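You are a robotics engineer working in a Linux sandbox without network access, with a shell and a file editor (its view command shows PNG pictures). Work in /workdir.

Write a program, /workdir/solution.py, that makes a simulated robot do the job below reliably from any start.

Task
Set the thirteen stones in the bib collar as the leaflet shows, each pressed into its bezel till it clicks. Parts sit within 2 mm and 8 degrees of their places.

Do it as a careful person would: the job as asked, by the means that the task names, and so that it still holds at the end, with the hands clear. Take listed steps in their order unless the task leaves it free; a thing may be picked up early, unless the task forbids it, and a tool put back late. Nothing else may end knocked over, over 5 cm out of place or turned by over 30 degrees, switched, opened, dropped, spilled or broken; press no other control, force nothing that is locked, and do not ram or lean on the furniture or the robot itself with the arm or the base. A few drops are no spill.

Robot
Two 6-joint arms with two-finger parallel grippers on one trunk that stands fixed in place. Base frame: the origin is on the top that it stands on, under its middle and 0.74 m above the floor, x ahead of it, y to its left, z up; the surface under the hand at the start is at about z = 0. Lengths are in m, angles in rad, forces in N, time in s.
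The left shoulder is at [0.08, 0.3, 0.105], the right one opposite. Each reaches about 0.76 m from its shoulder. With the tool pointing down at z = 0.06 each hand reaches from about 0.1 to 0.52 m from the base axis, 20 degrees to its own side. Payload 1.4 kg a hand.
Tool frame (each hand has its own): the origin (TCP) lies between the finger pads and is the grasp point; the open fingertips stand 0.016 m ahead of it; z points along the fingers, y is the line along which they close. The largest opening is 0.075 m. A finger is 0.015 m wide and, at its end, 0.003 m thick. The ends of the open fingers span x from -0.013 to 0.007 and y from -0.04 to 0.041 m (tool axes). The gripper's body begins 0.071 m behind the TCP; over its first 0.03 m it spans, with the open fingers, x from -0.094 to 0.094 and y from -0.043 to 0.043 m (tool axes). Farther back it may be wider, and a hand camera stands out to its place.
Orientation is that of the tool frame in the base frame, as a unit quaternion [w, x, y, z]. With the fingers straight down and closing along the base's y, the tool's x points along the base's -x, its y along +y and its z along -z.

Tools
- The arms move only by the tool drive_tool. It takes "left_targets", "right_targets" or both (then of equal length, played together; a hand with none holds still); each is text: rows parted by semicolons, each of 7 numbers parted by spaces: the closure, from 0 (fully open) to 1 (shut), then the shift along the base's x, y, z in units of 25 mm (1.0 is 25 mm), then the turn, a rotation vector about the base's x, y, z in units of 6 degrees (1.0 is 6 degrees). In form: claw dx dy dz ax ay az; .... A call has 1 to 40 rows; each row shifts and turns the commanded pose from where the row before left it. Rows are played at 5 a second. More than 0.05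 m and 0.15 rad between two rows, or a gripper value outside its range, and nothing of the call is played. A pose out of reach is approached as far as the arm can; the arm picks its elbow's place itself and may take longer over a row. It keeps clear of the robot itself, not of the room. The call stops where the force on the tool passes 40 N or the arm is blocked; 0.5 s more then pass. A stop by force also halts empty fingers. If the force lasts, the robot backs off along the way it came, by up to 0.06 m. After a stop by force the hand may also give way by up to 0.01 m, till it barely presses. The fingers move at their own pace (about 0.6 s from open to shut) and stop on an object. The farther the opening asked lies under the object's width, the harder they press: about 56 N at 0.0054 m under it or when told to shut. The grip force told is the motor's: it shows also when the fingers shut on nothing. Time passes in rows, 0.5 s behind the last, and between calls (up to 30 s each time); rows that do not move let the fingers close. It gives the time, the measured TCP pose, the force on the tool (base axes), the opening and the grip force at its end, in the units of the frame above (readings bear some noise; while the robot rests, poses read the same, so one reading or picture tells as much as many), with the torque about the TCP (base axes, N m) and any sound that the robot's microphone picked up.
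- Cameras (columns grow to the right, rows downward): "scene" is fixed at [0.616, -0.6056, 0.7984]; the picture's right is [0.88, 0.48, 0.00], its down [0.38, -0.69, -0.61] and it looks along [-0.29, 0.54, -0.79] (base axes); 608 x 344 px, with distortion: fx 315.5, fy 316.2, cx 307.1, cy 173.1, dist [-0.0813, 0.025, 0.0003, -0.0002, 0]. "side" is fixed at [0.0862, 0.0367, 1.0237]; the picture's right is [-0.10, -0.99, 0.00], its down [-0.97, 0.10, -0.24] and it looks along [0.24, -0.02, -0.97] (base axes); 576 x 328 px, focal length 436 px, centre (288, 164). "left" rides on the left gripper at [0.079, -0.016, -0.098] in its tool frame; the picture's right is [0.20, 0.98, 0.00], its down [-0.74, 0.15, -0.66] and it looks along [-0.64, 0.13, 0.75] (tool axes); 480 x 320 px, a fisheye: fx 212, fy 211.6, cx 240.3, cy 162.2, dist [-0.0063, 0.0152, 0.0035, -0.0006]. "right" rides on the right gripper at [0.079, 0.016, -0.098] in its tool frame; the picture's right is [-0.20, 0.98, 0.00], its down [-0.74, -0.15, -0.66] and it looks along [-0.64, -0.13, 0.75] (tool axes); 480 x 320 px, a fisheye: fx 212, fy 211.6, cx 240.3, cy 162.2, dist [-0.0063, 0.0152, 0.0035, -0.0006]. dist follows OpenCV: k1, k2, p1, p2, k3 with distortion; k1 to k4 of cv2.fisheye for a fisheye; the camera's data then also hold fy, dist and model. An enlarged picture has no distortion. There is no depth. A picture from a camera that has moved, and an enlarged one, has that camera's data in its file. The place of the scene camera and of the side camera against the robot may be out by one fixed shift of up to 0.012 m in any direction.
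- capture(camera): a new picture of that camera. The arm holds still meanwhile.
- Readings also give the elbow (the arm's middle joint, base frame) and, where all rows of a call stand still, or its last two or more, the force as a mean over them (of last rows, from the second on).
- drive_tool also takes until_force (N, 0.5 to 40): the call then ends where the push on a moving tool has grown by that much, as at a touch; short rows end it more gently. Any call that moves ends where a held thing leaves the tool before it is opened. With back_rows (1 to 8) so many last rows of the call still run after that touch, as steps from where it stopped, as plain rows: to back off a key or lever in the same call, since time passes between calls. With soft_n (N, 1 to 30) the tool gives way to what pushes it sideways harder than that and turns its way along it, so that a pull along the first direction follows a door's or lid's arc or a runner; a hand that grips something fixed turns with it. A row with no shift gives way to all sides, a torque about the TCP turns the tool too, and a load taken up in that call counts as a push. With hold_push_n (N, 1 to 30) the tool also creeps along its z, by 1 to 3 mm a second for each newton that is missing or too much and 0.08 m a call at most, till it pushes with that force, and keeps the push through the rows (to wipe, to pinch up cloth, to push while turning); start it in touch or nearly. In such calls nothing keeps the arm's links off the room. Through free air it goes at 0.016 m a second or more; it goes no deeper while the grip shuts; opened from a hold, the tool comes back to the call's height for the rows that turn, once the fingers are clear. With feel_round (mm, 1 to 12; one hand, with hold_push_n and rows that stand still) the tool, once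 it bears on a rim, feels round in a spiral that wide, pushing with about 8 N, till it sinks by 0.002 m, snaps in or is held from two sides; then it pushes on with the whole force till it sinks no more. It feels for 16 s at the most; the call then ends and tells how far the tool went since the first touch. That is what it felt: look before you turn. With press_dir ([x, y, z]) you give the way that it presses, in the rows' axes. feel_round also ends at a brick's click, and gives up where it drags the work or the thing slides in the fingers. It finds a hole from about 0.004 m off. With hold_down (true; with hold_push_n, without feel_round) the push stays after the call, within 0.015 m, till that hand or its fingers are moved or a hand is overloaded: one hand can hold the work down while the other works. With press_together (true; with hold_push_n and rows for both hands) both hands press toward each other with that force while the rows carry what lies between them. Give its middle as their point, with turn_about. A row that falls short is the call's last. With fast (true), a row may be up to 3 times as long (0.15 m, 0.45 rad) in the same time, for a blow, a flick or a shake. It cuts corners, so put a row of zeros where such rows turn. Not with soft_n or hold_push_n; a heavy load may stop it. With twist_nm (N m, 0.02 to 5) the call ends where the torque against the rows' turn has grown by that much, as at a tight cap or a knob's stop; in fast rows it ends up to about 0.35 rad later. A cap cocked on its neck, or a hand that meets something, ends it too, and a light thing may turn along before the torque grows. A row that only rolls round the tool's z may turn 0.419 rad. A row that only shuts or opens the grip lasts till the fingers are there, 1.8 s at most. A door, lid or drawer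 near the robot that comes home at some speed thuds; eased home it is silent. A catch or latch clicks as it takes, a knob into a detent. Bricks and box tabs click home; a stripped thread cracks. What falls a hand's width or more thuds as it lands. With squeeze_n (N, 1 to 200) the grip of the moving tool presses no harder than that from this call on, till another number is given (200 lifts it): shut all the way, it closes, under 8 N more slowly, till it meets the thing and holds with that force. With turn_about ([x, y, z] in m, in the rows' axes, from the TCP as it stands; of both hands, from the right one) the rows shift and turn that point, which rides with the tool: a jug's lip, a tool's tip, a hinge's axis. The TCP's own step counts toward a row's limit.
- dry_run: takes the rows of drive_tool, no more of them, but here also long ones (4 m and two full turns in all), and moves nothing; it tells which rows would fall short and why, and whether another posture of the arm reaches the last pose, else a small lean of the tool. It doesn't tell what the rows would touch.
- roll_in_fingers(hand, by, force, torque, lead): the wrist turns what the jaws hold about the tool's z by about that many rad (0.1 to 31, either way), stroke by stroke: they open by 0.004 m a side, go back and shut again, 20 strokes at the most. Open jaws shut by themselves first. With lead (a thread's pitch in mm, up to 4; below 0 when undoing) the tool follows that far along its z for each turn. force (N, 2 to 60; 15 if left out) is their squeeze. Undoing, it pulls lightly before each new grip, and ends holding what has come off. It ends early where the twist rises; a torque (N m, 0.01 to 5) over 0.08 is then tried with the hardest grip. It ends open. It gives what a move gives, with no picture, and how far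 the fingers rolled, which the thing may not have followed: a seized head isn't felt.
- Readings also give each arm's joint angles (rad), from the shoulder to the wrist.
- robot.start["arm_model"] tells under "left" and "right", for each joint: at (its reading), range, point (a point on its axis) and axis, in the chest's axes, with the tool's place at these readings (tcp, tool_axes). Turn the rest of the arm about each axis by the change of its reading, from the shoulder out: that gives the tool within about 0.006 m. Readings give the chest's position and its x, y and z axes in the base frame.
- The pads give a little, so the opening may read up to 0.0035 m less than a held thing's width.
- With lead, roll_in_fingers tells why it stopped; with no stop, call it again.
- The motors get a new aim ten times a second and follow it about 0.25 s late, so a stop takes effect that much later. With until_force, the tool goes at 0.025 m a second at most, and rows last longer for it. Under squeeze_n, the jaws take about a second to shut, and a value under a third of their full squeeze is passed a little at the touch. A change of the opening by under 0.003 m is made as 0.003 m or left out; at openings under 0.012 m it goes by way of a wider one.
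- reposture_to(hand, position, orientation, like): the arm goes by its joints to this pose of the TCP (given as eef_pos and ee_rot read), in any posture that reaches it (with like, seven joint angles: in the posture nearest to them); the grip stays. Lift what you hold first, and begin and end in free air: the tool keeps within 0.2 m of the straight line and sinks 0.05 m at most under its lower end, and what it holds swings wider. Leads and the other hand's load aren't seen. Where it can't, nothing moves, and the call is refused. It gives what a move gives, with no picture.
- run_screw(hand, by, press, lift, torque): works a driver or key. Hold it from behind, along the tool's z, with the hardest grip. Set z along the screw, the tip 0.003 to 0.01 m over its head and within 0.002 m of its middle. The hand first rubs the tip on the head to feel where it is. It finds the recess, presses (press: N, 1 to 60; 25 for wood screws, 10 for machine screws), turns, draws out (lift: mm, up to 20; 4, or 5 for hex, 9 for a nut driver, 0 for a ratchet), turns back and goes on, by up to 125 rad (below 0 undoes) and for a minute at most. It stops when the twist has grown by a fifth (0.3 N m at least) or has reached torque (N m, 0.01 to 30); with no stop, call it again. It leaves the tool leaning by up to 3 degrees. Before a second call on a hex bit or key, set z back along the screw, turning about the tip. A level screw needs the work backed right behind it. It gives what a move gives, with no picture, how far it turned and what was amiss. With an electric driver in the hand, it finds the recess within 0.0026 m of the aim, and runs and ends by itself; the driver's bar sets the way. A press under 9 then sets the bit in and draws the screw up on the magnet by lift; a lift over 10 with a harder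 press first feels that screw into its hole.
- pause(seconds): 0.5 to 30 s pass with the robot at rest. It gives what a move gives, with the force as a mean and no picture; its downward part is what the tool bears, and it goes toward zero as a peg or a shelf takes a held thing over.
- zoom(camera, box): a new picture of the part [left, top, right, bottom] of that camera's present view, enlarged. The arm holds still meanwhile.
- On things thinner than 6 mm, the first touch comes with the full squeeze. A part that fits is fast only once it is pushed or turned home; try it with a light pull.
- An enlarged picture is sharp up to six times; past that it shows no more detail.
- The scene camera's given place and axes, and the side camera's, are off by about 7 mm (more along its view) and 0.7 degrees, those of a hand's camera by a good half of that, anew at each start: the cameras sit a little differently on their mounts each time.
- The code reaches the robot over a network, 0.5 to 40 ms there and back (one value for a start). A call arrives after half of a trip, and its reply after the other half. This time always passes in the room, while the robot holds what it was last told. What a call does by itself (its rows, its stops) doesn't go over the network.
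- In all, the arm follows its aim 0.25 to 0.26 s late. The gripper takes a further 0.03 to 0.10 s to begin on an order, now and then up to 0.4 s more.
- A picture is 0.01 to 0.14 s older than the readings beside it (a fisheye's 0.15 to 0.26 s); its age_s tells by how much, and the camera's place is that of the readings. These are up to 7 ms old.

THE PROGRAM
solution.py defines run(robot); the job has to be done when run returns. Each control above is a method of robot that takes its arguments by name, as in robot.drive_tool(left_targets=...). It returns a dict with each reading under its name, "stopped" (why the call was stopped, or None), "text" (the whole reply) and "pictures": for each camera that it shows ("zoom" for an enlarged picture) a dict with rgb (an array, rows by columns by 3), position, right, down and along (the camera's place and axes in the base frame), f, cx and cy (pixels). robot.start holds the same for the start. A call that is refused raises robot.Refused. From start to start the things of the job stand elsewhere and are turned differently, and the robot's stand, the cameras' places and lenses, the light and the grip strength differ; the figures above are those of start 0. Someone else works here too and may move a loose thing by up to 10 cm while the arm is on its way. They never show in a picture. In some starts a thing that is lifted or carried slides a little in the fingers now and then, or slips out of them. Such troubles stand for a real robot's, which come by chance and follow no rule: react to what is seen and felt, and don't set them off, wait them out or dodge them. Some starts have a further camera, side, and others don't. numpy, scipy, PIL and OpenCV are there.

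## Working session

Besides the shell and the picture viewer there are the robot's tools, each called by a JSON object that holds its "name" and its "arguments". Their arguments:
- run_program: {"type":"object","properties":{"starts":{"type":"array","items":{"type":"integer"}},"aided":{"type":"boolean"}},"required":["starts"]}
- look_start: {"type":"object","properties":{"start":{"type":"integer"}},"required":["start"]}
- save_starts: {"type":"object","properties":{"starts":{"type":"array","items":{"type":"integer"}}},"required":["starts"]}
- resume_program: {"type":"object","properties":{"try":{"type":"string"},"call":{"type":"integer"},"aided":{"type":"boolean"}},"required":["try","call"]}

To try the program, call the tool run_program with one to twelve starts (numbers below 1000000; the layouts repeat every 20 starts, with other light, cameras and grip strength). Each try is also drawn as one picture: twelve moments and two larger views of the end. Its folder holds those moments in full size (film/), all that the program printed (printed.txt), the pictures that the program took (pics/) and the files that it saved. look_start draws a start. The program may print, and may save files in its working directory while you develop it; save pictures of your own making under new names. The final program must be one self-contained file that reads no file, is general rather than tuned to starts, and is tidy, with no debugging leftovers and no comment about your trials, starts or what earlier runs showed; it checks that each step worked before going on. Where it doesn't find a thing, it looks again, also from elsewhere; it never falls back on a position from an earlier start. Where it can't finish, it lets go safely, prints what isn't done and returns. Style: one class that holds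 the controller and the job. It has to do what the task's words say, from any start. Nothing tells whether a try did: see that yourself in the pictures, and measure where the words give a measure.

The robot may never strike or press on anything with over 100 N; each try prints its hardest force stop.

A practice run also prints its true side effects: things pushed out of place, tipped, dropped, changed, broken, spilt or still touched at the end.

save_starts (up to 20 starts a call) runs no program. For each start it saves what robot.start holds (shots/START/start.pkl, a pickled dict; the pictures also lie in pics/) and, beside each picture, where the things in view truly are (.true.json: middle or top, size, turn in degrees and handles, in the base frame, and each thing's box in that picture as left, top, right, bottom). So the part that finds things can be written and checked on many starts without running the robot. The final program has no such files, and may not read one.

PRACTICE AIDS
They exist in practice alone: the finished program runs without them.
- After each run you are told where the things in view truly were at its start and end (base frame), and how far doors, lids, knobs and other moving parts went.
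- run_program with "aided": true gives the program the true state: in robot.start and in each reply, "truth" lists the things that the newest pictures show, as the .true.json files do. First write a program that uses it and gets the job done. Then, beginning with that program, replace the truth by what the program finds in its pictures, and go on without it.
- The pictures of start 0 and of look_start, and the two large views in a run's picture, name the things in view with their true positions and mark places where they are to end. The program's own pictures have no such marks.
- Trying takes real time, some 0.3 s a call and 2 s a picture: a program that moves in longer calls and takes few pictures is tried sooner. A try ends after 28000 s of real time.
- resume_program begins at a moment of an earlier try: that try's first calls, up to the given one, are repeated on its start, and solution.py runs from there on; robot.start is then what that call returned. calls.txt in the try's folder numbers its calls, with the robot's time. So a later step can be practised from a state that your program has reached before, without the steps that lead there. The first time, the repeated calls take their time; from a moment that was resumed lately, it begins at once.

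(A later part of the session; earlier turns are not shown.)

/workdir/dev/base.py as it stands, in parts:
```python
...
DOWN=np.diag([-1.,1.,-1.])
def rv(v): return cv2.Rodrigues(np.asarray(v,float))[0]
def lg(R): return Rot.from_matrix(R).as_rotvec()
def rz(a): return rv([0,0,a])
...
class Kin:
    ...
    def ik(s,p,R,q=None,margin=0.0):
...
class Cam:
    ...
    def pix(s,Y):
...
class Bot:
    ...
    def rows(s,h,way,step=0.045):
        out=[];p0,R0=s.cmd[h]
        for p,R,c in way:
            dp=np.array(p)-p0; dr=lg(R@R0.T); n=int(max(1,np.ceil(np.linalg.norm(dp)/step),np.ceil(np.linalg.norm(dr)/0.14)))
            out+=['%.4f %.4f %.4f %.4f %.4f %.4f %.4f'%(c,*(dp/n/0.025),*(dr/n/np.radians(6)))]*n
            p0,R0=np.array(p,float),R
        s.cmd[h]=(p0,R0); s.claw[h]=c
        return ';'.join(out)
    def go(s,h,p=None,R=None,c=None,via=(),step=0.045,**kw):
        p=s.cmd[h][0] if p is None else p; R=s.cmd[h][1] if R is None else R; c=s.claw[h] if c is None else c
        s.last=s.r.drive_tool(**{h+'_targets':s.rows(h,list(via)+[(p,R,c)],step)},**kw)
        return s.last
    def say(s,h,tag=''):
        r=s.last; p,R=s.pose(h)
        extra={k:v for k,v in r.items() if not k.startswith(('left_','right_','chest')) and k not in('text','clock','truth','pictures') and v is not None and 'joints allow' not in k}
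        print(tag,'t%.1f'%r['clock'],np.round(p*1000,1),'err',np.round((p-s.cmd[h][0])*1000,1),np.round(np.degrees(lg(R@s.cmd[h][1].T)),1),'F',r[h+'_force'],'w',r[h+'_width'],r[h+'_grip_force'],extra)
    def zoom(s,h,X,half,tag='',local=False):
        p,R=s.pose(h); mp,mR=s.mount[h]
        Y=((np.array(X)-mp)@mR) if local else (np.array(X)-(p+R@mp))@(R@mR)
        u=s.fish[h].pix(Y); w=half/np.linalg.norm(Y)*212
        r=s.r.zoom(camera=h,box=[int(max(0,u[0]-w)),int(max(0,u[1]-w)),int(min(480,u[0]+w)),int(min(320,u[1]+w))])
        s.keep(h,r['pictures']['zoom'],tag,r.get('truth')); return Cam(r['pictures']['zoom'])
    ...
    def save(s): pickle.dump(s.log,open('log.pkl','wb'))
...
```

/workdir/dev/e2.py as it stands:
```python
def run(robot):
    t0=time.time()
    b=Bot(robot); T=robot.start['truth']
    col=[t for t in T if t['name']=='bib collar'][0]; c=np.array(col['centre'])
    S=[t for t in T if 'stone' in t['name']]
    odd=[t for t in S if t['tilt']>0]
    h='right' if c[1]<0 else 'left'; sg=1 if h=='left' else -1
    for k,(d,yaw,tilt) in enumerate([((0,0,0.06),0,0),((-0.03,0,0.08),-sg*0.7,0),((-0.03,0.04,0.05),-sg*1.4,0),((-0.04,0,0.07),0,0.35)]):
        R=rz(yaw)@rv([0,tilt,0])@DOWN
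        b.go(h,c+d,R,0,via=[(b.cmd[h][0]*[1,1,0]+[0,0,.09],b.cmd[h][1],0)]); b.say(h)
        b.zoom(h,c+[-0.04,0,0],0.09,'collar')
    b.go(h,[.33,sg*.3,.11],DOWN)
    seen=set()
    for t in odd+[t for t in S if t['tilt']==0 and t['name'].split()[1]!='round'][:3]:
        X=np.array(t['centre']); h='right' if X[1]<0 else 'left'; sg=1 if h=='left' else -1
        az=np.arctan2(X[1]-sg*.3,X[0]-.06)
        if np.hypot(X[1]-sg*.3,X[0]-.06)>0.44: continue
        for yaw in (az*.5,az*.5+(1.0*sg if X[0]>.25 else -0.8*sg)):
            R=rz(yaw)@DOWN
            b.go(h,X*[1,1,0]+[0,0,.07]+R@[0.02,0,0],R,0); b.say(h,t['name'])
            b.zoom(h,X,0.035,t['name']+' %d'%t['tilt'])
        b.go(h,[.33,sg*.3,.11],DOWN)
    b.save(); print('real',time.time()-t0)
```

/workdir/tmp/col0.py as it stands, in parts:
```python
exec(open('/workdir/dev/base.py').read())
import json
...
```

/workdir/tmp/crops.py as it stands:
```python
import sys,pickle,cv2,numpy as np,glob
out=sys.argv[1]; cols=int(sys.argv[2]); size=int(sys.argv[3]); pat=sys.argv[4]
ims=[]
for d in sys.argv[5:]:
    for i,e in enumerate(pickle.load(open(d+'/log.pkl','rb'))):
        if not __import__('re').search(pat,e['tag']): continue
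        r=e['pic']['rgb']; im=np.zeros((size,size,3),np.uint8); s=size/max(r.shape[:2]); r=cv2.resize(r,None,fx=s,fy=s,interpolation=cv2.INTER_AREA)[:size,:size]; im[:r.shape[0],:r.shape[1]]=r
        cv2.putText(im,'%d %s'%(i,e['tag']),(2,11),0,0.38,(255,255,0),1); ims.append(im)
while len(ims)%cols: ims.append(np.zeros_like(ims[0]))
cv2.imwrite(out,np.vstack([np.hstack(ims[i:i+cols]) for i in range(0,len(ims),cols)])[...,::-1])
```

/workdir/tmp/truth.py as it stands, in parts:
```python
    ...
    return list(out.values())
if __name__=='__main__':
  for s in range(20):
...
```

View /workdir/tmp/m.png

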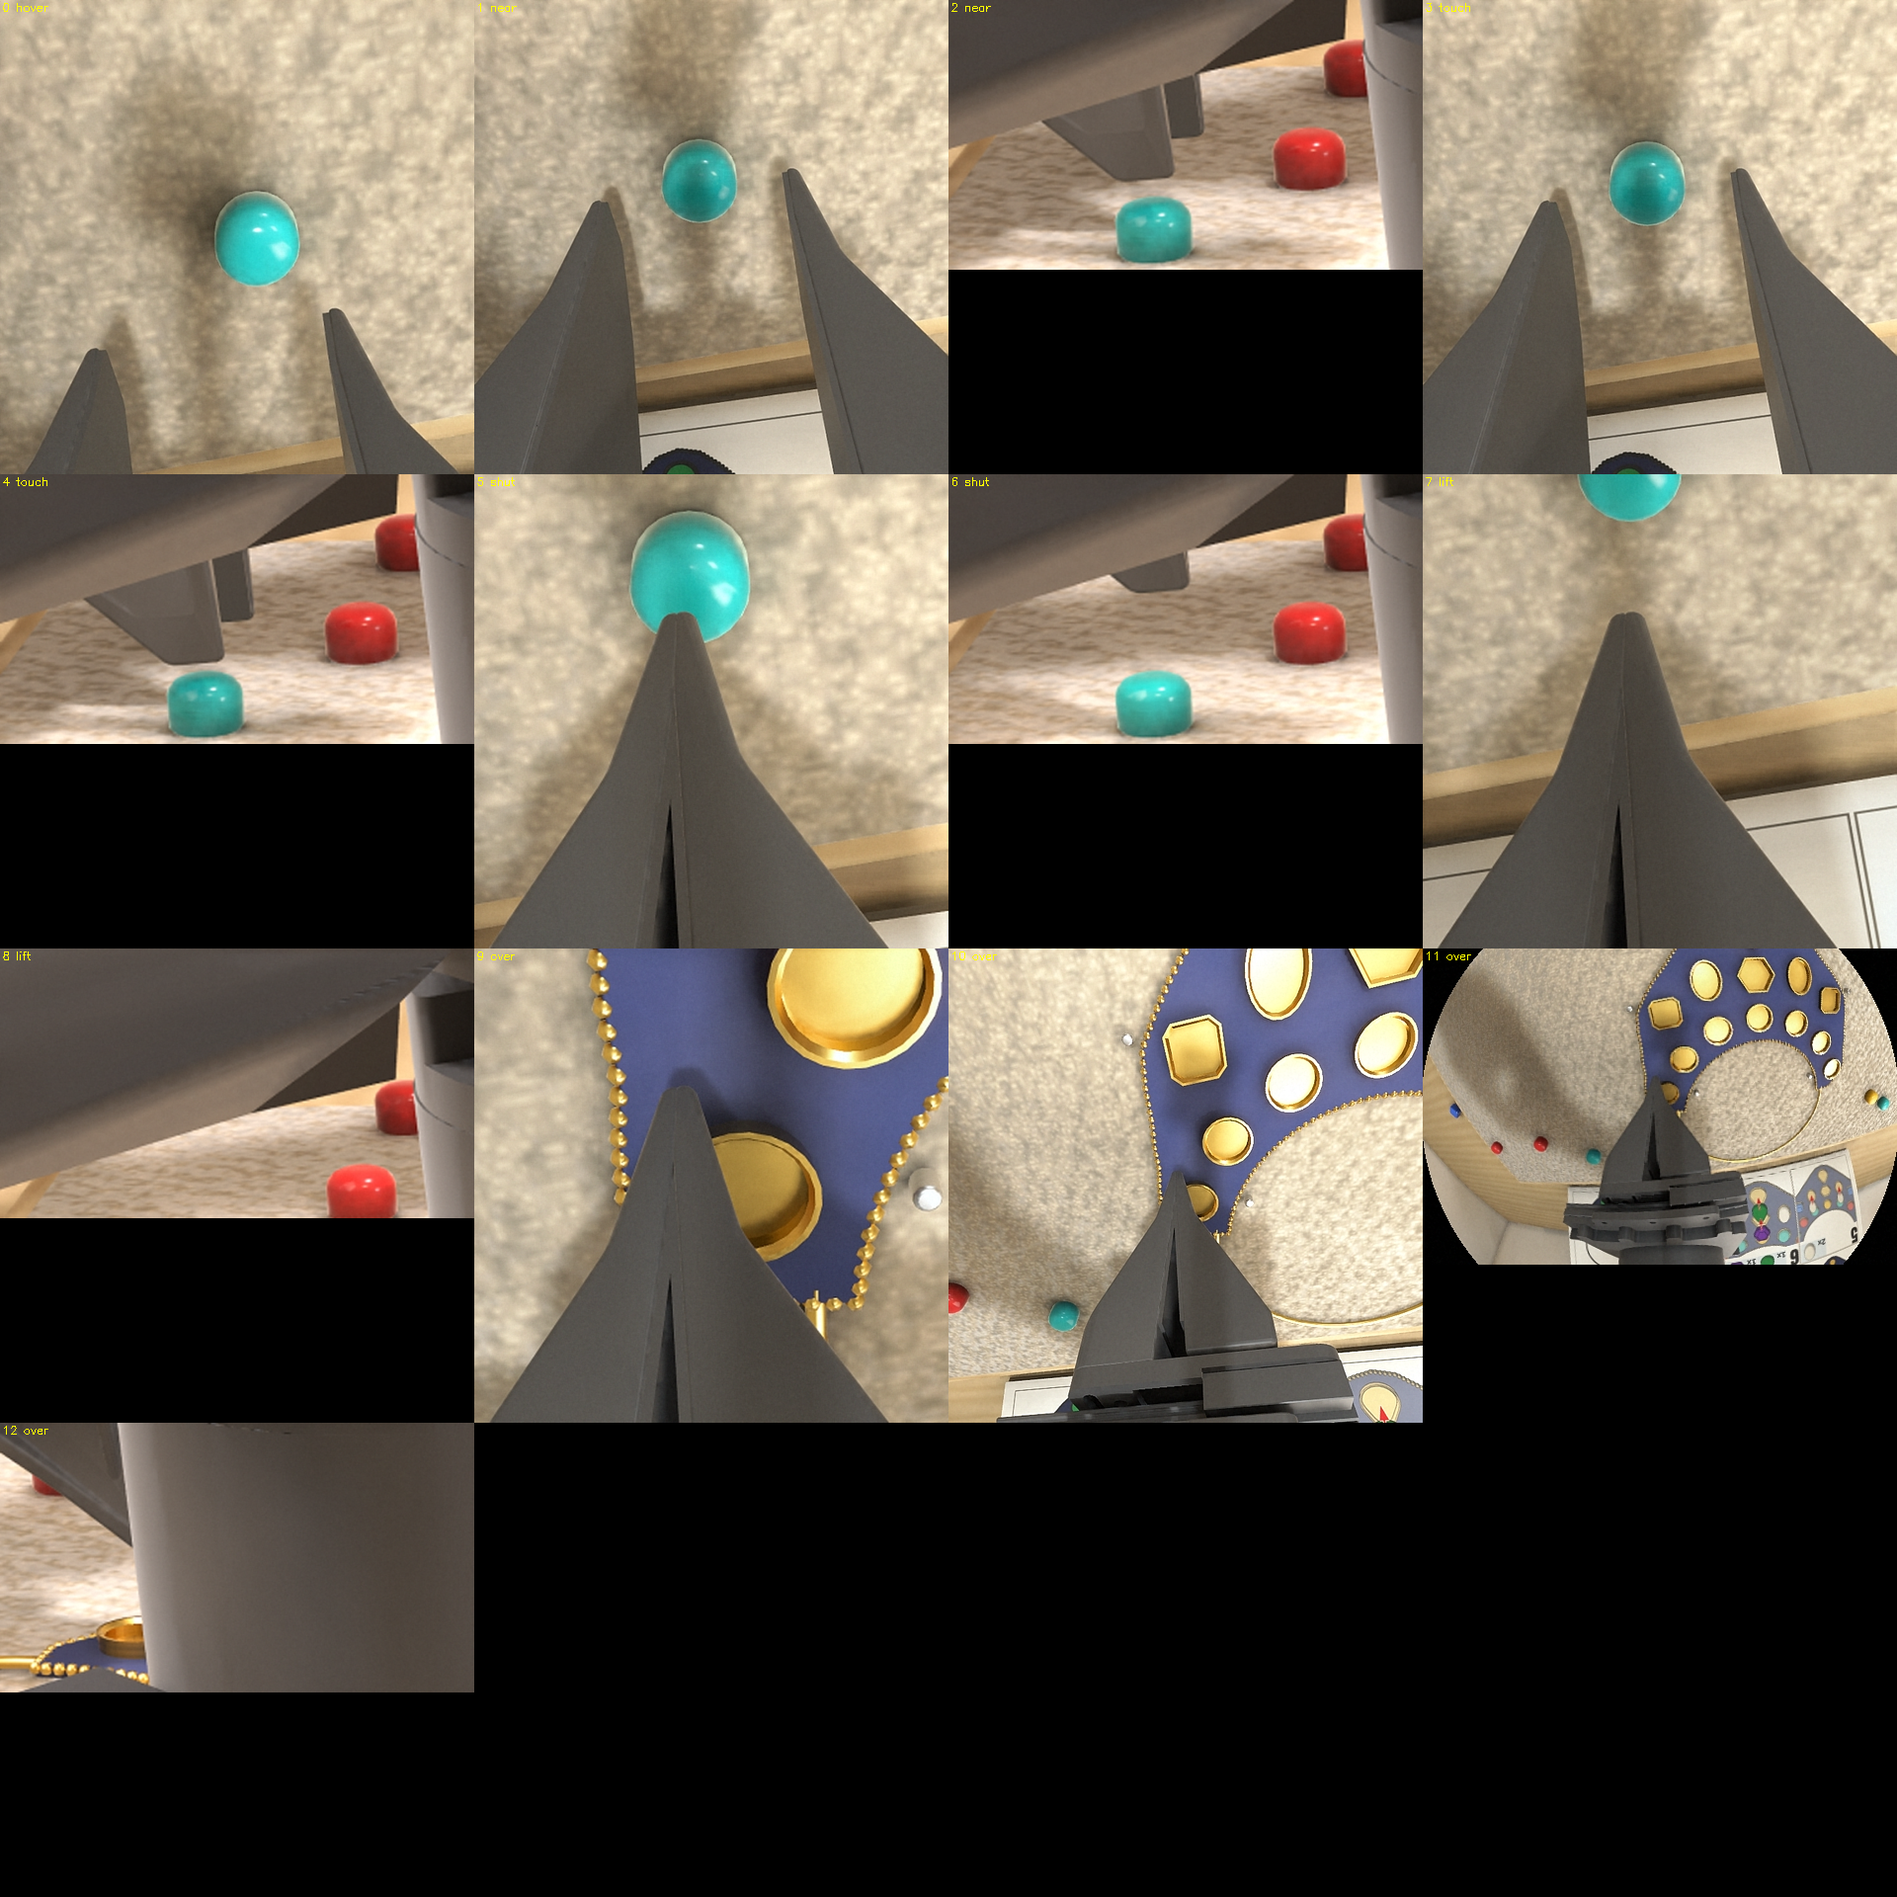

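```bash
cd /workdir
cat > tmp/colfit.py <<'E'
exec(open('/workdir/dev/base.py').read())
from scipy.optimize import least_squares
import sys,glob
def polysamples(V,k):
    V=np.array(V,float); W=np.roll(V,-1,0); L=np.linalg.norm(W-V,axis=1); P=[];N=[]
    for a,b,l,n in zip(V,W,L,k):
        for t in (np.arange(n)+1)/(n+1): P.append(a+(b-a)*t); N.append(np.array([b[1]-a[1],a[0]-b[0]])/l)
    return np.array(P),np.array(N)
names='r z0 z1 R ang hexu hexr ovu ovv ova ovb squ sqv sqa sqc dru drr drt'.split()
g0=np.array([11,14,19,82,22,-112,14.4,-110.8,33.9,14.5,11,-93.7,63.1,11,3.5,-150,13.2,21.])
def model(g):
    d=dict(zip(names,g)); out=[]
    t=np.arange(32)*2*np.pi/32; C=np.c_[np.cos(t),np.sin(t)]
    for k in range(-3,4):
        a=np.radians(d['ang'])*k; out.append((np.array([-np.cos(a),np.sin(a)])*d['R']+d['r']*C,C))
    for s in(-1,1):
        a,c=d['sqa'],d['sqc']
        P,N=polysamples([(a,c-a),(a,a-c),(a-c,a),(c-a,a),(-a,a-c),(-a,c-a),(c-a,-a),(a-c,-a)],[6,2]*4); out.append((P+[d['squ'],s*d['sqv']],N))
        N=C/[11.5,8]; N/=np.linalg.norm(N,axis=1)[:,None]
        out.append((C*[11.5,8]+N*[d['ova']-11.5,d['ovb']-8]+[d['ovu'],s*d['ovv']],N))
    a=np.radians(30+60*np.arange(6)); P,N=polysamples(d['hexr']*np.c_[np.cos(a),np.sin(a)],[6]*6); out.append((P+[d['hexu'],0],N))
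    a0=np.arccos(d['drr']/d['drt']); a=np.linspace(a0,2*np.pi-a0,24); C2=np.c_[np.cos(a),np.sin(a)]; P=[C2*d['drr']];N=[C2]
    for e in(C2[0],C2[-1]):
        tt=np.linspace(.1,.8,7)[:,None]; P.append(e*d['drr']*(1-tt)+tt*[d['drt'],0]); N.append(np.tile(e,(7,1)))
    out.append((np.vstack(P)+[d['dru'],0],np.vstack(N)))
    return np.vstack([o[0] for o in out])/1000,np.vstack([o[1] for o in out]),d['z0']/1000,d['z1']/1000,np.concatenate([[i]*len(o[0]) for i,o in enumerate(out)])
def predict(cam,pos,R,M):
    P,N,z0,z1,_=M
    near=((pos[:2]-P)*N).sum(1)>0
    X=np.c_[P,np.where(near,z0,z1)]
    u=cam.pix((X-pos)@R); t=cam.pix((X+np.c_[-N[:,1],N[:,0],0*P[:,0]]*1e-4-pos)@R)-u; t/=np.linalg.norm(t,axis=1)[:,None]
    n=np.c_[-t[:,1],t[:,0]]
    return u,n,near
def search(F,u,n,span):
    s=np.arange(-span-2,span+2.01,.5); q=(u[:,None]+n[:,None]*s[None,:,None]).astype(np.float32)
    v=cv2.remap(F,q[...,0],q[...,1],cv2.INTER_LINEAR,borderValue=float('nan')); ok=np.isfinite(v).all(1); v=np.nan_to_num(v)
    g=v[:,:-4]-v[:,4:]; s=s[2:-2]
    outside=np.abs(v[:,4:]); outside=np.c_[outside[:,4:],np.repeat(outside[:,-1:],4,1)]
    k=np.clip((g-1.0*outside).argmax(1),1,len(s)-2); i=np.arange(len(u))
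    for _ in range(3): k=np.clip(k+(g[i,k+1]>g[i,k])-(g[i,k-1]>g[i,k])*1,1,len(s)-2)
    a,b,c=g[i,k-1],g[i,k],g[i,k+1]
    off=s[k]+.5*np.clip(.5*(a-c)/np.minimum(a-2*b+c,-1e-6),-1,1)
    return off,ok&(b>12)&(outside[i,k]<b*.7+5)
def load(d):
    out=[]
    for e in pickle.load(open(d+'/log.pkl','rb')):
        if e['tag']!='collar': continue
        c=Cam(e['pic']); t=[t for t in e['truth'] if t['name']=='bib collar'][0]; A=rz(np.radians(t['yaw']+90)); o=np.array(t['centre'])*[1,1,0]+A@[.051,0,0]
        c.pos0=A.T@(c.pos-o); c.R0=A.T@c.R; c.e=e; c.A=A; c.o=o
        f=c.rgb.astype(np.float32); c.navy=f[...,2]>1.25*f[...,0]; k=np.median(f[c.navy][:,0]/f[c.navy][:,2]); c.F=cv2.GaussianBlur(f[...,0]-k*f[...,2],(0,0),.6)
        out.append(c)
    return out
def coarse(c,M):
    n,l,st,ce=cv2.connectedComponentsWithStats((~c.navy).astype(np.uint8))
    u,_,_=predict(c,c.pos0,c.R0,M); cen=np.array([u[M[4]==i].mean(0) for i in range(13)]); ar=np.array([cv2.contourArea(cv2.convexHull(u[M[4]==i].astype(np.float32))) for i in range(13)])
    ce=ce[(st[:,4]>ar.min()*.5)&(st[:,4]<ar.max()*1.5)]
    best=None
    for a in ce:
        for b in cen:
            if np.linalg.norm(a-b)>.15*c.K[0,0]: continue
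            D=np.linalg.norm(cen[:,None]+(a-b)-ce[None],axis=2); sc=np.exp(-(D.min(1)/(.03*c.K[0,0]))**2).sum()
            if best is None or sc>best[0]: best=(sc,D)
    D=best[1]; m=D.min(1)<.05*c.K[0,0]; tg=ce[D.argmin(1)]
    def res(x):
        u,_,_=predict(c,c.pos0+x[:3],rv(x[3:])@c.R0,M); return np.r_[(np.array([u[M[4]==i].mean(0) for i in range(13)])-tg)[m].ravel(),x[:3]/.01,x[3:]/.05]
    return least_squares(res,np.zeros(6),loss='soft_l1',x_scale=[.01]*3+[.05]*3).x
def fine(c,x,M,spans=(6,4,3)):
    for sp in spans:
        u,n,near=predict(c,c.pos0+x[:3],rv(x[3:])@c.R0,M); off,ok=search(c.F,u,n,sp); tg=u+n*off[:,None]
        f=lambda x:((predict(c,c.pos0+x[:3],rv(x[3:])@c.R0,M)[0]-tg)*n).sum(1)[ok]
        r=least_squares(f,x,loss='cauchy',f_scale=.5,x_scale=[.01]*3+[.05]*3); x=r.x
    return x,r.fun,ok
if __name__=='__main__':
    C=sum([load(d) for d in sys.argv[1:]],[]); g=g0.copy(); M=model(g); X=[coarse(c,M) for c in C]
    for it in range(4):
        M=model(g); X=[fine(c,x,M)[0] for c,x in zip(C,X)]; obs=[]
        for c,x in zip(C,X):
            u,n,near=predict(c,c.pos0+x[:3],rv(x[3:])@c.R0,M); off,ok=search(c.F,u,n,4); obs.append((u+n*off[:,None],n,ok,near))
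        def res(z):
            M=model(z[:len(g)]); xs=z[len(g):].reshape(-1,6)
            return np.concatenate([((predict(c,c.pos0+x[:3],rv(x[3:])@c.R0,M)[0]-o[0])*o[1]).sum(1)[o[2]] for c,x,o in zip(C,xs,obs)]+[[(z[2]-19)*100,(z[3]-82)*100]])
        r=least_squares(res,np.r_[g,np.ravel(X)],loss='cauchy',f_scale=.5,x_scale='jac',max_nfev=8); g=r.x[:len(g)]; X=list(r.x[len(g):].reshape(-1,6))
        print(dict(zip(names,g.round(2).tolist())),np.median(np.abs(r.fun)))
    M=model(g)
    for c,x in zip(C,X):
        x,f,ok=fine(c,x,M,(3,)); print(c.e['h'],(x[:3]*1000).round(1),np.degrees(x[3:]).round(2),ok.sum(),np.median(np.abs(f)).round(2))
    ims=[]
    for c,x in list(zip(C,X))[4:6]:
        u,n,near=predict(c,c.pos0+x[:3],rv(x[3:])@c.R0,M); im=cv2.resize(c.rgb,None,fx=2,fy=2,interpolation=cv2.INTER_CUBIC)
        for p in u: cv2.circle(im,tuple(((p*2+.5)*16).astype(int)),14,(255,0,0),-1,cv2.LINE_AA,4)
        ims.append(im[50:700,150:950])
    cv2.imwrite('tmp/m.png',np.hstack(ims)[...,::-1])
E
time python3 tmp/colfit.py runs/005_*
```

```text
{'r': 10.88, 'z0': 23.8, 'z1': 19.0, 'R': 82.0, 'ang': 22.02, 'hexu': -111.99, 'hexr': 14.22, 'ovu': -110.85, 'ovv': 33.97, 'ova': 14.0, 'ovb': 10.97, 'squ': -93.72, 'sqv': 63.57, 'sqa': 10.97, 'sqc': 3.64, 'dru': -149.92, 'drr': 13.25, 'drt': 28.68} 0.6697239221725089
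{'r': 10.83, 'z0': 23.58, 'z1': 19.0, 'R': 82.0, 'ang': 22.04, 'hexu': -112.01, 'hexr': 14.18, 'ovu': -110.9, 'ovv': 34.0, 'ova': 13.96, 'ovb': 10.9, 'squ': -93.67, 'sqv': 63.59, 'sqa': 10.87, 'sqc': 3.78, 'dru': -149.9, 'drr': 13.23, 'drt': 24.43} 0.5594753341417131
{'r': 10.06, 'z0': 18.3, 'z1': 18.97, 'R': 82.04, 'ang': 22.15, 'hexu': -112.14, 'hexr': 13.72, 'ovu': -111.08, 'ovv': 34.13, 'ova': 13.6, 'ovb': 10.13, 'squ': -93.75, 'sqv': 63.61, 'sqa': 10.12, 'sqc': 3.66, 'dru': -149.78, 'drr': 12.72, 'drt': 23.27} 0.1905271110485886
{'r': 10.1, 'z0': 28.08, 'z1': 28.32, 'R': 82.15, 'ang': 22.0, 'hexu': -112.21, 'hexr': 13.7, 'ovu': -111.17, 'ovv': 33.96, 'ova': 13.56, 'ovb': 10.11, 'squ': -93.89, 'sqv': 63.3, 'sqa': 10.13, 'sqc': 3.49, 'dru': -149.65, 'drr': 12.67, 'drt': 23.42} 0.11133655270542227
right [ 3.8 -0.8  8.7] [-2.94 -1.21 -1.24] 374 0.08
right [ 2.5  3.1 11.8] [-3.28 -1.42 -2.07] 398 0.09
right [ 2.   2.  16.6] [-3.06 -2.16 -1.37] 399 0.11
right [ 2.7  2.  15.8] [-3.13 -2.   -1.3 ] 396 0.1
left [-2.7 -1.1 16.5] [ 1.77 -0.68 -2.21] 386 0.15
left [-0.5  3.  18.9] [ 1.82 -0.76 -1.75] 375 0.12
left [ 4.5  6.3 21.7] [ 1.82 -0.36 -1.76] 374 0.15
left [ 0.1  0.  19.5] [ 1.32 -0.82 -2.55] 340 0.15
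right [10.4 -6.7 18.5] [-0.37  2.43 -0.6 ] 363 0.09
right [ 8.4 -4.  18.7] [-1.08  2.84 -1.56] 386 0.09
right [ 5.4 -8.7 19.6] [-2.11  2.93 -1.26] 404 0.11
right [ 6.3 -7.4 17.6] [-1.57  2.45 -0.72] 406 0.09/workdir/tmp/colfit.py:22: RuntimeWarning: invalid value encountered in arccos
  a0=np.arccos(d['drr']/d['drt']); a=np.linspace(a0,2*np.pi-a0,24); C2=np.c_[np.cos(a),np.sin(a)]; P=[C2*d['drr']];N=[C2]

real	0m7.707s
user	0m9.089s
sys	0m0.212s
```

View /workdir/tmp/m.png

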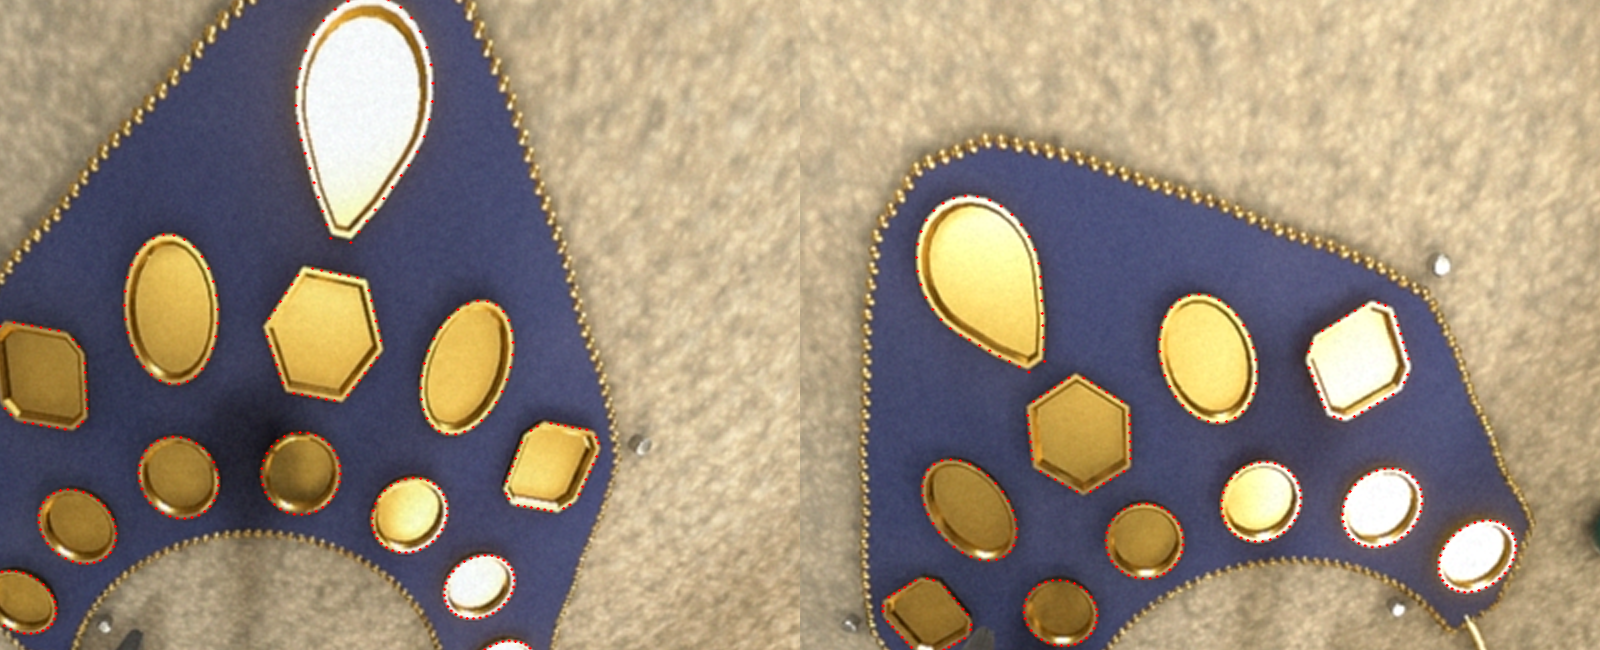

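```bash
cd /workdir
cat > dev/e4.py <<'E'
def run(robot):
    b=Bot(robot); T=robot.start['truth']
    col=[t for t in T if t['name']=='bib collar'][0]; A=rz(np.radians(col['yaw']+90)); c=np.array(col['centre'])+A@[-.05,0,0]
    rng=np.random.default_rng(int(abs(robot.start['left_eef_pos'][0])*1e4))
    for h,sg in(('right',-1),('left',1)):
        K=b.K[h]; n=0
        b.go(h,[.33,sg*.28,.10],DOWN,0)
        b.zoom(h,[0,0,0.014],0.055,'fingers',True)
        b.go(h,c=0.6); b.zoom(h,[0,0,0.014],0.03,'fingers',True)
        b.go(h,c=1); b.zoom(h,[0,0,0.014],0.03,'fingers',True)
        for it in range(3000):
            p=np.array([rng.uniform(.2,.44),c[1]+sg*rng.uniform(-.06,.25),rng.uniform(.06,.1)])
            az=np.arctan2(p[1]-sg*.3,p[0]-.06)
            R=rz(az+rng.uniform(-1.6,1.6))@rv([0,rng.uniform(-.3,.25),0])@DOWN
            cp=p+R@b.mount[h][0]; d=(c-cp)@(R@b.mount[h][1])
            if d[2]<0 or abs(d[0]/d[2])>.7 or not -.6<d[1]/d[2]<-.0 or np.linalg.norm(d)>.26: continue
            p0,R0=b.cmd[h]; q=None; ok=True
            if np.linalg.norm(lg(R@R0.T))>2: continue
            for t in np.linspace(0,1,8):
                q,o=K.ik(p0+(p-p0)*t,rv(lg(R@R0.T)*t)@R0,q,0.05); ok&=o
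                if not ok: break
            if not ok: continue
            keep=b.cmd[h]; rows=b.rows(h,[(p,R,1)]); b.cmd[h]=keep
            if 'short' in robot.dry_run(**{h+'_targets':rows})['text']: continue
            b.go(h,p,R,1)
            b.zoom(h,c,0.085,'collar'); n+=1
            if n in(3,8):
                for d in([0,0,.02],[0,.02,0],[.02,0,0]):
                    b.go(h,p,R,1,via=[(p+d,R,1)]*2); b.zoom(h,c,0.085,'collar')
            if n==12: break
        b.go(h,b.cmd[h][0]*[1,1,0]+[0,0,.09]); b.go(h,[.33,sg*.38,.1],DOWN)
        b.say(h)
    b.save()
E
cat dev/base.py dev/e4.py > solution.py
```

```text
(no output)
```

{"name": "run_program", "arguments": {"starts": [1,2,3,10,14,17], "aided": true}}

```text
start 1: the program ran to its end; ended at 74 s after 112 calls; force stops 0; side effects: none; picture: runs/007_start1/film.png
truly, at the start (base frame, m): teal round stone middle [0.454, 0.178, 0.018], turned 83.0 degrees; teal round stone middle [0.445, 0.14, 0.018], turned 40.0 degrees; teal round stone middle [0.384, -0.238, 0.018], turned 33.0 degrees; teal round stone middle [0.275, 0.252, 0.018], turned -89.0 degrees; red round stone middle [0.442, -0.329, 0.018], turned 125.0 degrees; red round stone middle [0.449, -0.146, 0.018], turned -74.0 degrees; yellow round stone middle [0.478, 0.209, 0.018], turned -74.0 degrees; purple hexagon stone middle [0.181, -0.019, 0.006], turned -40.0 degrees; green drop stone middle [0.254, 0.15, 0.018], turned 148.0 degrees; white oval stone middle [0.33, 0.297, 0.018], turned 35.0 degrees; white oval stone middle [0.223, 0.245, 0.018], turned 17.0 degrees; blue square stone middle [0.383, -0.346, 0.018], turned 29.0 degrees; blue square stone middle [0.243, -0.151, 0.018], turned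 -14.0 degrees; beige project board middle [0.365, -0.02, 0.009], turned -90.0 degrees; bib collar middle [0.378, -0.02, 0.015], turned -90.0 degrees; leaflet middle [0.633, -0.012, 0.133], turned -91.0 degrees
truly, at the end (base frame, m): teal round stone middle [0.454, 0.178, 0.018], turned 83.0 degrees; teal round stone middle [0.445, 0.14, 0.018], turned 40.0 degrees; teal round stone middle [0.384, -0.238, 0.018], turned 33.0 degrees; teal round stone middle [0.275, 0.252, 0.018], turned -89.0 degrees; red round stone middle [0.442, -0.329, 0.018], turned 125.0 degrees; red round stone middle [0.449, -0.146, 0.018], turned -74.0 degrees; yellow round stone middle [0.478, 0.209, 0.018], turned -74.0 degrees; purple hexagon stone middle [0.181, -0.019, 0.006], turned -40.0 degrees; green drop stone middle [0.254, 0.15, 0.018], turned 148.0 degrees; white oval stone middle [0.33, 0.297, 0.018], turned 35.0 degrees; white oval stone middle [0.223, 0.245, 0.018], turned 17.0 degrees; blue square stone middle [0.383, -0.346, 0.018], turned 29.0 degrees; blue square stone middle [0.243, -0.151, 0.018], turned -14.0 degrees; bib collar middle [0.378, -0.02, 0.015], turned -90.0 degrees; beige project board middle [0.365, -0.02, 0.009], turned -90.0 degrees
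 t34.1 [ 332.9 -373.2  103.1] err [2.9 6.8 3.1] [-0.5  1.8  0.6] F [0.9, 0.3, -0.1] w 0.0 42.3 {}
 t74.4 [327.5 377.7  99.2] err [-2.5 -2.3 -0.8] [-0.8  0.5 -0.5] F [-4.3, -1.2, -2.1] w 0.0 40.1 {}

start 2: the program ran to its end; ended at 75 s after 112 calls; force stops 0; side effects: none; picture: runs/007_start2/film.png
truly, at the start (base frame, m): teal round stone middle [0.404, 0.244, 0.018], turned -89.0 degrees; teal round stone middle [0.359, 0.143, 0.018], turned -14.0 degrees; teal round stone middle [0.354, -0.169, 0.018], turned 23.0 degrees; teal round stone middle [0.224, 0.2, 0.018], turned 131.0 degrees; red round stone middle [0.388, -0.258, 0.018], turned 172.0 degrees; red round stone middle [0.402, -0.185, 0.018], turned -28.0 degrees; yellow round stone middle [0.398, 0.195, 0.018], turned 29.0 degrees; purple hexagon stone middle [0.231, -0.291, 0.018], turned -176.0 degrees; green drop stone middle [0.259, 0.369, 0.018], turned 16.0 degrees; white oval stone middle [0.301, 0.39, 0.006], turned -77.0 degrees; white oval stone middle [0.18, 0.19, 0.018], turned -43.0 degrees; blue square stone middle [0.337, -0.275, 0.018], turned 123.0 degrees; blue square stone middle [0.299, -0.328, 0.006], turned -12.0 degrees; beige project board middle [0.315, 0.03, 0.009], turned -90.0 degrees; bib collar middle [0.328, 0.03, 0.015], turned -90.0 degrees; leaflet middle [0.573, 0.03, 0.133], turned -90.0 degrees
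truly, at the end (base frame, m): teal round stone middle [0.404, 0.244, 0.018], turned -89.0 degrees; teal round stone middle [0.359, 0.143, 0.018], turned -14.0 degrees; teal round stone middle [0.354, -0.169, 0.018], turned 23.0 degrees; teal round stone middle [0.224, 0.2, 0.018], turned 131.0 degrees; red round stone middle [0.388, -0.258, 0.018], turned 172.0 degrees; red round stone middle [0.402, -0.185, 0.018], turned -28.0 degrees; yellow round stone middle [0.398, 0.195, 0.018], turned 29.0 degrees; purple hexagon stone middle [0.231, -0.291, 0.018], turned -176.0 degrees; green drop stone middle [0.259, 0.369, 0.018], turned 16.0 degrees; white oval stone middle [0.301, 0.39, 0.006], turned -77.0 degrees; white oval stone middle [0.18, 0.19, 0.018], turned -43.0 degrees; blue square stone middle [0.337, -0.275, 0.018], turned 123.0 degrees; blue square stone middle [0.299, -0.328, 0.006], turned -12.0 degrees; bib collar middle [0.328, 0.03, 0.015], turned -90.0 degrees; beige project board middle [0.315, 0.03, 0.009], turned -90.0 degrees; leaflet middle [0.573, 0.03, 0.133], turned -90.0 degrees
 t36.5 [ 328.4 -378.5   99.9] err [-1.6  1.5 -0.1] [0.3 1.5 0.2] F [-3.9, 0.6, -1.8] w 0.0 40.9 {}
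 t75.3 [327.6 382.1 100.2] err [-2.4  2.1  0.2] [ 0.1  0.8 -0.2] F [-6.2, -3.3, -3.0] w 0.0 39.7 {}

start 3: the program ran to its end; ended at 75 s after 112 calls; force stops 0; side effects: none; picture: runs/007_start3/film.png
truly, at the start (base frame, m): teal round stone middle [0.443, 0.066, 0.018], turned 156.0 degrees; teal round stone middle [0.358, -0.266, 0.018], turned 92.0 degrees; teal round stone middle [0.411, -0.253, 0.018], turned -167.0 degrees; teal round stone middle [0.287, 0.004, 0.018], turned 79.0 degrees; red round stone middle [0.352, -0.376, 0.018], turned 23.0 degrees; red round stone middle [0.401, -0.326, 0.018], turned 124.0 degrees; yellow round stone middle [0.381, 0.095, 0.018], turned 48.0 degrees; purple hexagon stone middle [0.308, -0.452, 0.018], turned -169.0 degrees; green drop stone middle [0.227, 0.159, 0.018], turned 45.0 degrees; white oval stone middle [0.391, 0.169, 0.018], turned -117.0 degrees; white oval stone middle [0.28, 0.159, 0.018], turned 115.0 degrees; blue square stone middle [0.421, -0.414, 0.018], turned 36.0 degrees; blue square stone middle [0.202, -0.16, 0.01], turned -89.0 degrees; beige project board middle [0.365, -0.12, 0.009], turned -90.0 degrees; bib collar middle [0.378, -0.12, 0.015], turned -90.0 degrees; leaflet middle [0.623, -0.12, 0.133], turned -90.0 degrees
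truly, at the end (base frame, m): teal round stone middle [0.443, 0.066, 0.018], turned 156.0 degrees; teal round stone middle [0.358, -0.266, 0.018], turned 92.0 degrees; teal round stone middle [0.411, -0.253, 0.018], turned -167.0 degrees; teal round stone middle [0.287, 0.004, 0.018], turned 79.0 degrees; red round stone middle [0.352, -0.376, 0.018], turned 23.0 degrees; red round stone middle [0.401, -0.326, 0.018], turned 124.0 degrees; yellow round stone middle [0.381, 0.095, 0.018], turned 48.0 degrees; purple hexagon stone middle [0.308, -0.452, 0.018], turned -169.0 degrees; green drop stone middle [0.227, 0.159, 0.018], turned 45.0 degrees; white oval stone middle [0.391, 0.169, 0.018], turned -117.0 degrees; white oval stone middle [0.28, 0.159, 0.018], turned 115.0 degrees; blue square stone middle [0.421, -0.414, 0.018], turned 36.0 degrees; blue square stone middle [0.202, -0.16, 0.01], turned -89.0 degrees; bib collar middle [0.378, -0.12, 0.015], turned -90.0 degrees; beige project board middle [0.365, -0.12, 0.009], turned -90.0 degrees; leaflet middle [0.623, -0.12, 0.133], turned -90.0 degrees
 t35.9 [ 332.4 -379.2   98.1] err [ 2.4  0.8 -1.9] [0.5 1.1 0.2] F [-4.9, 2.6, -2.6] w 0.0 42.7 {}
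 t75.0 [328.6 378.2  98.8] err [-1.4 -1.8 -1.2] [-0.7  0.5 -0.3] F [-5.4, -2.1, -2.6] w 0.0 45.0 {}

start 10: the program ran to its end; ended at 77 s after 112 calls; force stops 0; side effects: none; picture: runs/007_start10/film.png
truly, at the start (base frame, m): teal round stone middle [0.364, 0.097, 0.018], turned -151.0 degrees; teal round stone middle [0.396, 0.189, 0.018], turned 33.0 degrees; teal round stone middle [0.38, -0.213, 0.018], turned -153.0 degrees; teal round stone middle [0.291, 0.285, 0.018], turned 119.0 degrees; red round stone middle [0.409, -0.274, 0.018], turned 161.0 degrees; red round stone middle [0.426, -0.192, 0.018], turned -147.0 degrees; yellow round stone middle [0.459, 0.156, 0.018], turned -138.0 degrees; purple hexagon stone middle [0.098, -0.072, 0.006], turned -11.0 degrees; green drop stone middle [0.208, 0.164, 0.014], turned -80.0 degrees; white oval stone middle [0.459, 0.216, 0.018], turned 88.0 degrees; white oval stone middle [0.192, -0.133, 0.006], turned 23.0 degrees; blue square stone middle [0.326, -0.304, 0.018], turned 88.0 degrees; blue square stone middle [0.244, -0.22, 0.018], turned 23.0 degrees; beige project board middle [0.365, -0.02, 0.009], turned -90.0 degrees; bib collar middle [0.378, -0.02, 0.015], turned -90.0 degrees; leaflet middle [0.628, 0.003, 0.133], turned -89.0 degrees
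truly, at the end (base frame, m): teal round stone middle [0.364, 0.097, 0.018], turned -151.0 degrees; teal round stone middle [0.396, 0.189, 0.018], turned 33.0 degrees; teal round stone middle [0.38, -0.213, 0.018], turned -153.0 degrees; teal round stone middle [0.291, 0.285, 0.018], turned 119.0 degrees; red round stone middle [0.409, -0.274, 0.018], turned 161.0 degrees; red round stone middle [0.426, -0.192, 0.018], turned -147.0 degrees; yellow round stone middle [0.459, 0.156, 0.018], turned -138.0 degrees; purple hexagon stone middle [0.098, -0.072, 0.006], turned -11.0 degrees; green drop stone middle [0.208, 0.164, 0.014], turned -80.0 degrees; white oval stone middle [0.459, 0.216, 0.018], turned 88.0 degrees; white oval stone middle [0.192, -0.133, 0.006], turned 23.0 degrees; blue square stone middle [0.326, -0.304, 0.018], turned 88.0 degrees; blue square stone middle [0.244, -0.22, 0.018], turned 23.0 degrees; bib collar middle [0.378, -0.02, 0.015], turned -90.0 degrees; beige project board middle [0.365, -0.02, 0.009], turned -90.0 degrees
 t39.6 [ 326.7 -379.9   99.5] err [-3.3  0.1 -0.5] [0.  1.1 0.1] F [-4.3, 2.1, -2.3] w 0.0 37.2 {}
 t76.9 [328.9 381.2  99.8] err [-1.1  1.2 -0.2] [-0.1  0.1 -0.1] F [-2.5, -0.2, -1.6] w 0.0 35.8 {}

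start 14: the program ran to its end; ended at 74 s after 112 calls; force stops 0; side effects: none; picture: runs/007_start14/film.png
truly, at the start (base frame, m): teal round stone middle [0.298, 0.131, 0.018], turned 166.0 degrees; teal round stone middle [0.321, -0.191, 0.018], turned -180.0 degrees; teal round stone middle [0.342, -0.229, 0.018], turned -150.0 degrees; teal round stone middle [0.226, 0.284, 0.008], turned 1.0 degrees; red round stone middle [0.362, -0.345, 0.018], turned -141.0 degrees; red round stone middle [0.288, -0.299, 0.018], turned -54.0 degrees; yellow round stone middle [0.361, 0.129, 0.018], turned -70.0 degrees; purple hexagon stone middle [0.213, -0.26, 0.018], turned -74.0 degrees; green drop stone middle [0.207, 0.159, 0.018], turned 6.0 degrees; white oval stone middle [0.324, 0.226, 0.018], turned 37.0 degrees; white oval stone middle [0.261, 0.123, 0.018], turned -139.0 degrees; blue square stone middle [0.342, -0.311, 0.018], turned -78.0 degrees; blue square stone middle [0.267, -0.342, 0.018], turned 75.0 degrees; beige project board middle [0.315, -0.07, 0.009], turned -90.0 degrees; bib collar middle [0.328, -0.07, 0.015], turned -90.0 degrees; leaflet middle [0.573, -0.07, 0.133], turned -90.0 degrees
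truly, at the end (base frame, m): teal round stone middle [0.298, 0.131, 0.018], turned 166.0 degrees; teal round stone middle [0.321, -0.191, 0.018], turned -180.0 degrees; teal round stone middle [0.342, -0.229, 0.018], turned -150.0 degrees; teal round stone middle [0.226, 0.284, 0.008], turned 1.0 degrees; red round stone middle [0.362, -0.345, 0.018], turned -141.0 degrees; red round stone middle [0.288, -0.299, 0.018], turned -54.0 degrees; yellow round stone middle [0.361, 0.129, 0.018], turned -70.0 degrees; purple hexagon stone middle [0.213, -0.26, 0.018], turned -74.0 degrees; green drop stone middle [0.207, 0.159, 0.018], turned 6.0 degrees; white oval stone middle [0.324, 0.226, 0.018], turned 37.0 degrees; white oval stone middle [0.261, 0.123, 0.018], turned -139.0 degrees; blue square stone middle [0.342, -0.311, 0.018], turned -78.0 degrees; blue square stone middle [0.267, -0.342, 0.018], turned 75.0 degrees; bib collar middle [0.328, -0.07, 0.015], turned -90.0 degrees; beige project board middle [0.315, -0.07, 0.009], turned -90.0 degrees; leaflet middle [0.573, -0.07, 0.133], turned -90.0 degrees
 t38.7 [ 328.5 -376.9  100.6] err [-1.5  3.1  0.6] [0.6 1.1 0.8] F [-5.8, 2.5, -2.6] w 0.0 38.2 {}
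 t74.3 [337.2 382.6 107.7] err [7.2 2.6 7.7] [0.1 0.3 0.3] F [-6.2, -1.2, -2.5] w 0.0 35.9 {}

start 17: the program ran to its end; ended at 75 s after 112 calls; force stops 0; side effects: none; picture: runs/007_start17/film.png
truly, at the start (base frame, m): teal round stone middle [0.431, 0.03, 0.018], turned -83.0 degrees; teal round stone middle [0.443, 0.08, 0.018], turned 98.0 degrees; teal round stone middle [0.489, -0.324, 0.018], turned -40.0 degrees; teal round stone middle [0.234, 0.038, 0.018], turned 15.0 degrees; red round stone middle [0.446, -0.386, 0.018], turned 81.0 degrees; red round stone middle [0.384, -0.265, 0.018], turned -169.0 degrees; yellow round stone middle [0.332, -0.232, 0.018], turned -97.0 degrees; purple hexagon stone middle [0.201, -0.257, 0.006], turned -115.0 degrees; green drop stone middle [0.219, 0.131, 0.018], turned 139.0 degrees; white oval stone middle [0.474, 0.158, 0.018], turned -43.0 degrees; white oval stone middle [0.258, 0.125, 0.018], turned 3.0 degrees; blue square stone middle [0.441, -0.457, 0.018], turned -101.0 degrees; blue square stone middle [0.197, -0.137, 0.006], turned -91.0 degrees; beige project board middle [0.365, -0.12, 0.009], turned -90.0 degrees; bib collar middle [0.378, -0.12, 0.015], turned -90.0 degrees; leaflet middle [0.637, -0.13, 0.133], turned -90.0 degrees
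truly, at the end (base frame, m): teal round stone middle [0.431, 0.03, 0.018], turned -83.0 degrees; teal round stone middle [0.443, 0.08, 0.018], turned 98.0 degrees; teal round stone middle [0.489, -0.324, 0.018], turned -40.0 degrees; teal round stone middle [0.234, 0.038, 0.018], turned 15.0 degrees; red round stone middle [0.446, -0.386, 0.018], turned 81.0 degrees; red round stone middle [0.384, -0.265, 0.018], turned -169.0 degrees; yellow round stone middle [0.332, -0.232, 0.018], turned -97.0 degrees; purple hexagon stone middle [0.201, -0.257, 0.006], turned -115.0 degrees; green drop stone middle [0.219, 0.131, 0.018], turned 139.0 degrees; white oval stone middle [0.474, 0.158, 0.018], turned -43.0 degrees; white oval stone middle [0.258, 0.125, 0.018], turned 3.0 degrees; blue square stone middle [0.441, -0.457, 0.018], turned -101.0 degrees; blue square stone middle [0.197, -0.137, 0.006], turned -91.0 degrees; bib collar middle [0.378, -0.12, 0.015], turned -90.0 degrees; beige project board middle [0.365, -0.12, 0.009], turned -90.0 degrees; leaflet middle [0.637, -0.13, 0.133], turned -90.0 degrees
 t35.3 [ 327.9 -378.9   99.5] err [-2.1  1.1 -0.5] [0.8 1.  0.5] F [-4.5, 1.4, -1.6] w 0.0 35.2 {}
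 t74.5 [328.4 381.3  99. ] err [-1.6  1.3 -1. ] [-0.1  0.5  0.3] F [-5.9, -3.1, -3.0] w 0.0 40.0 {}
```

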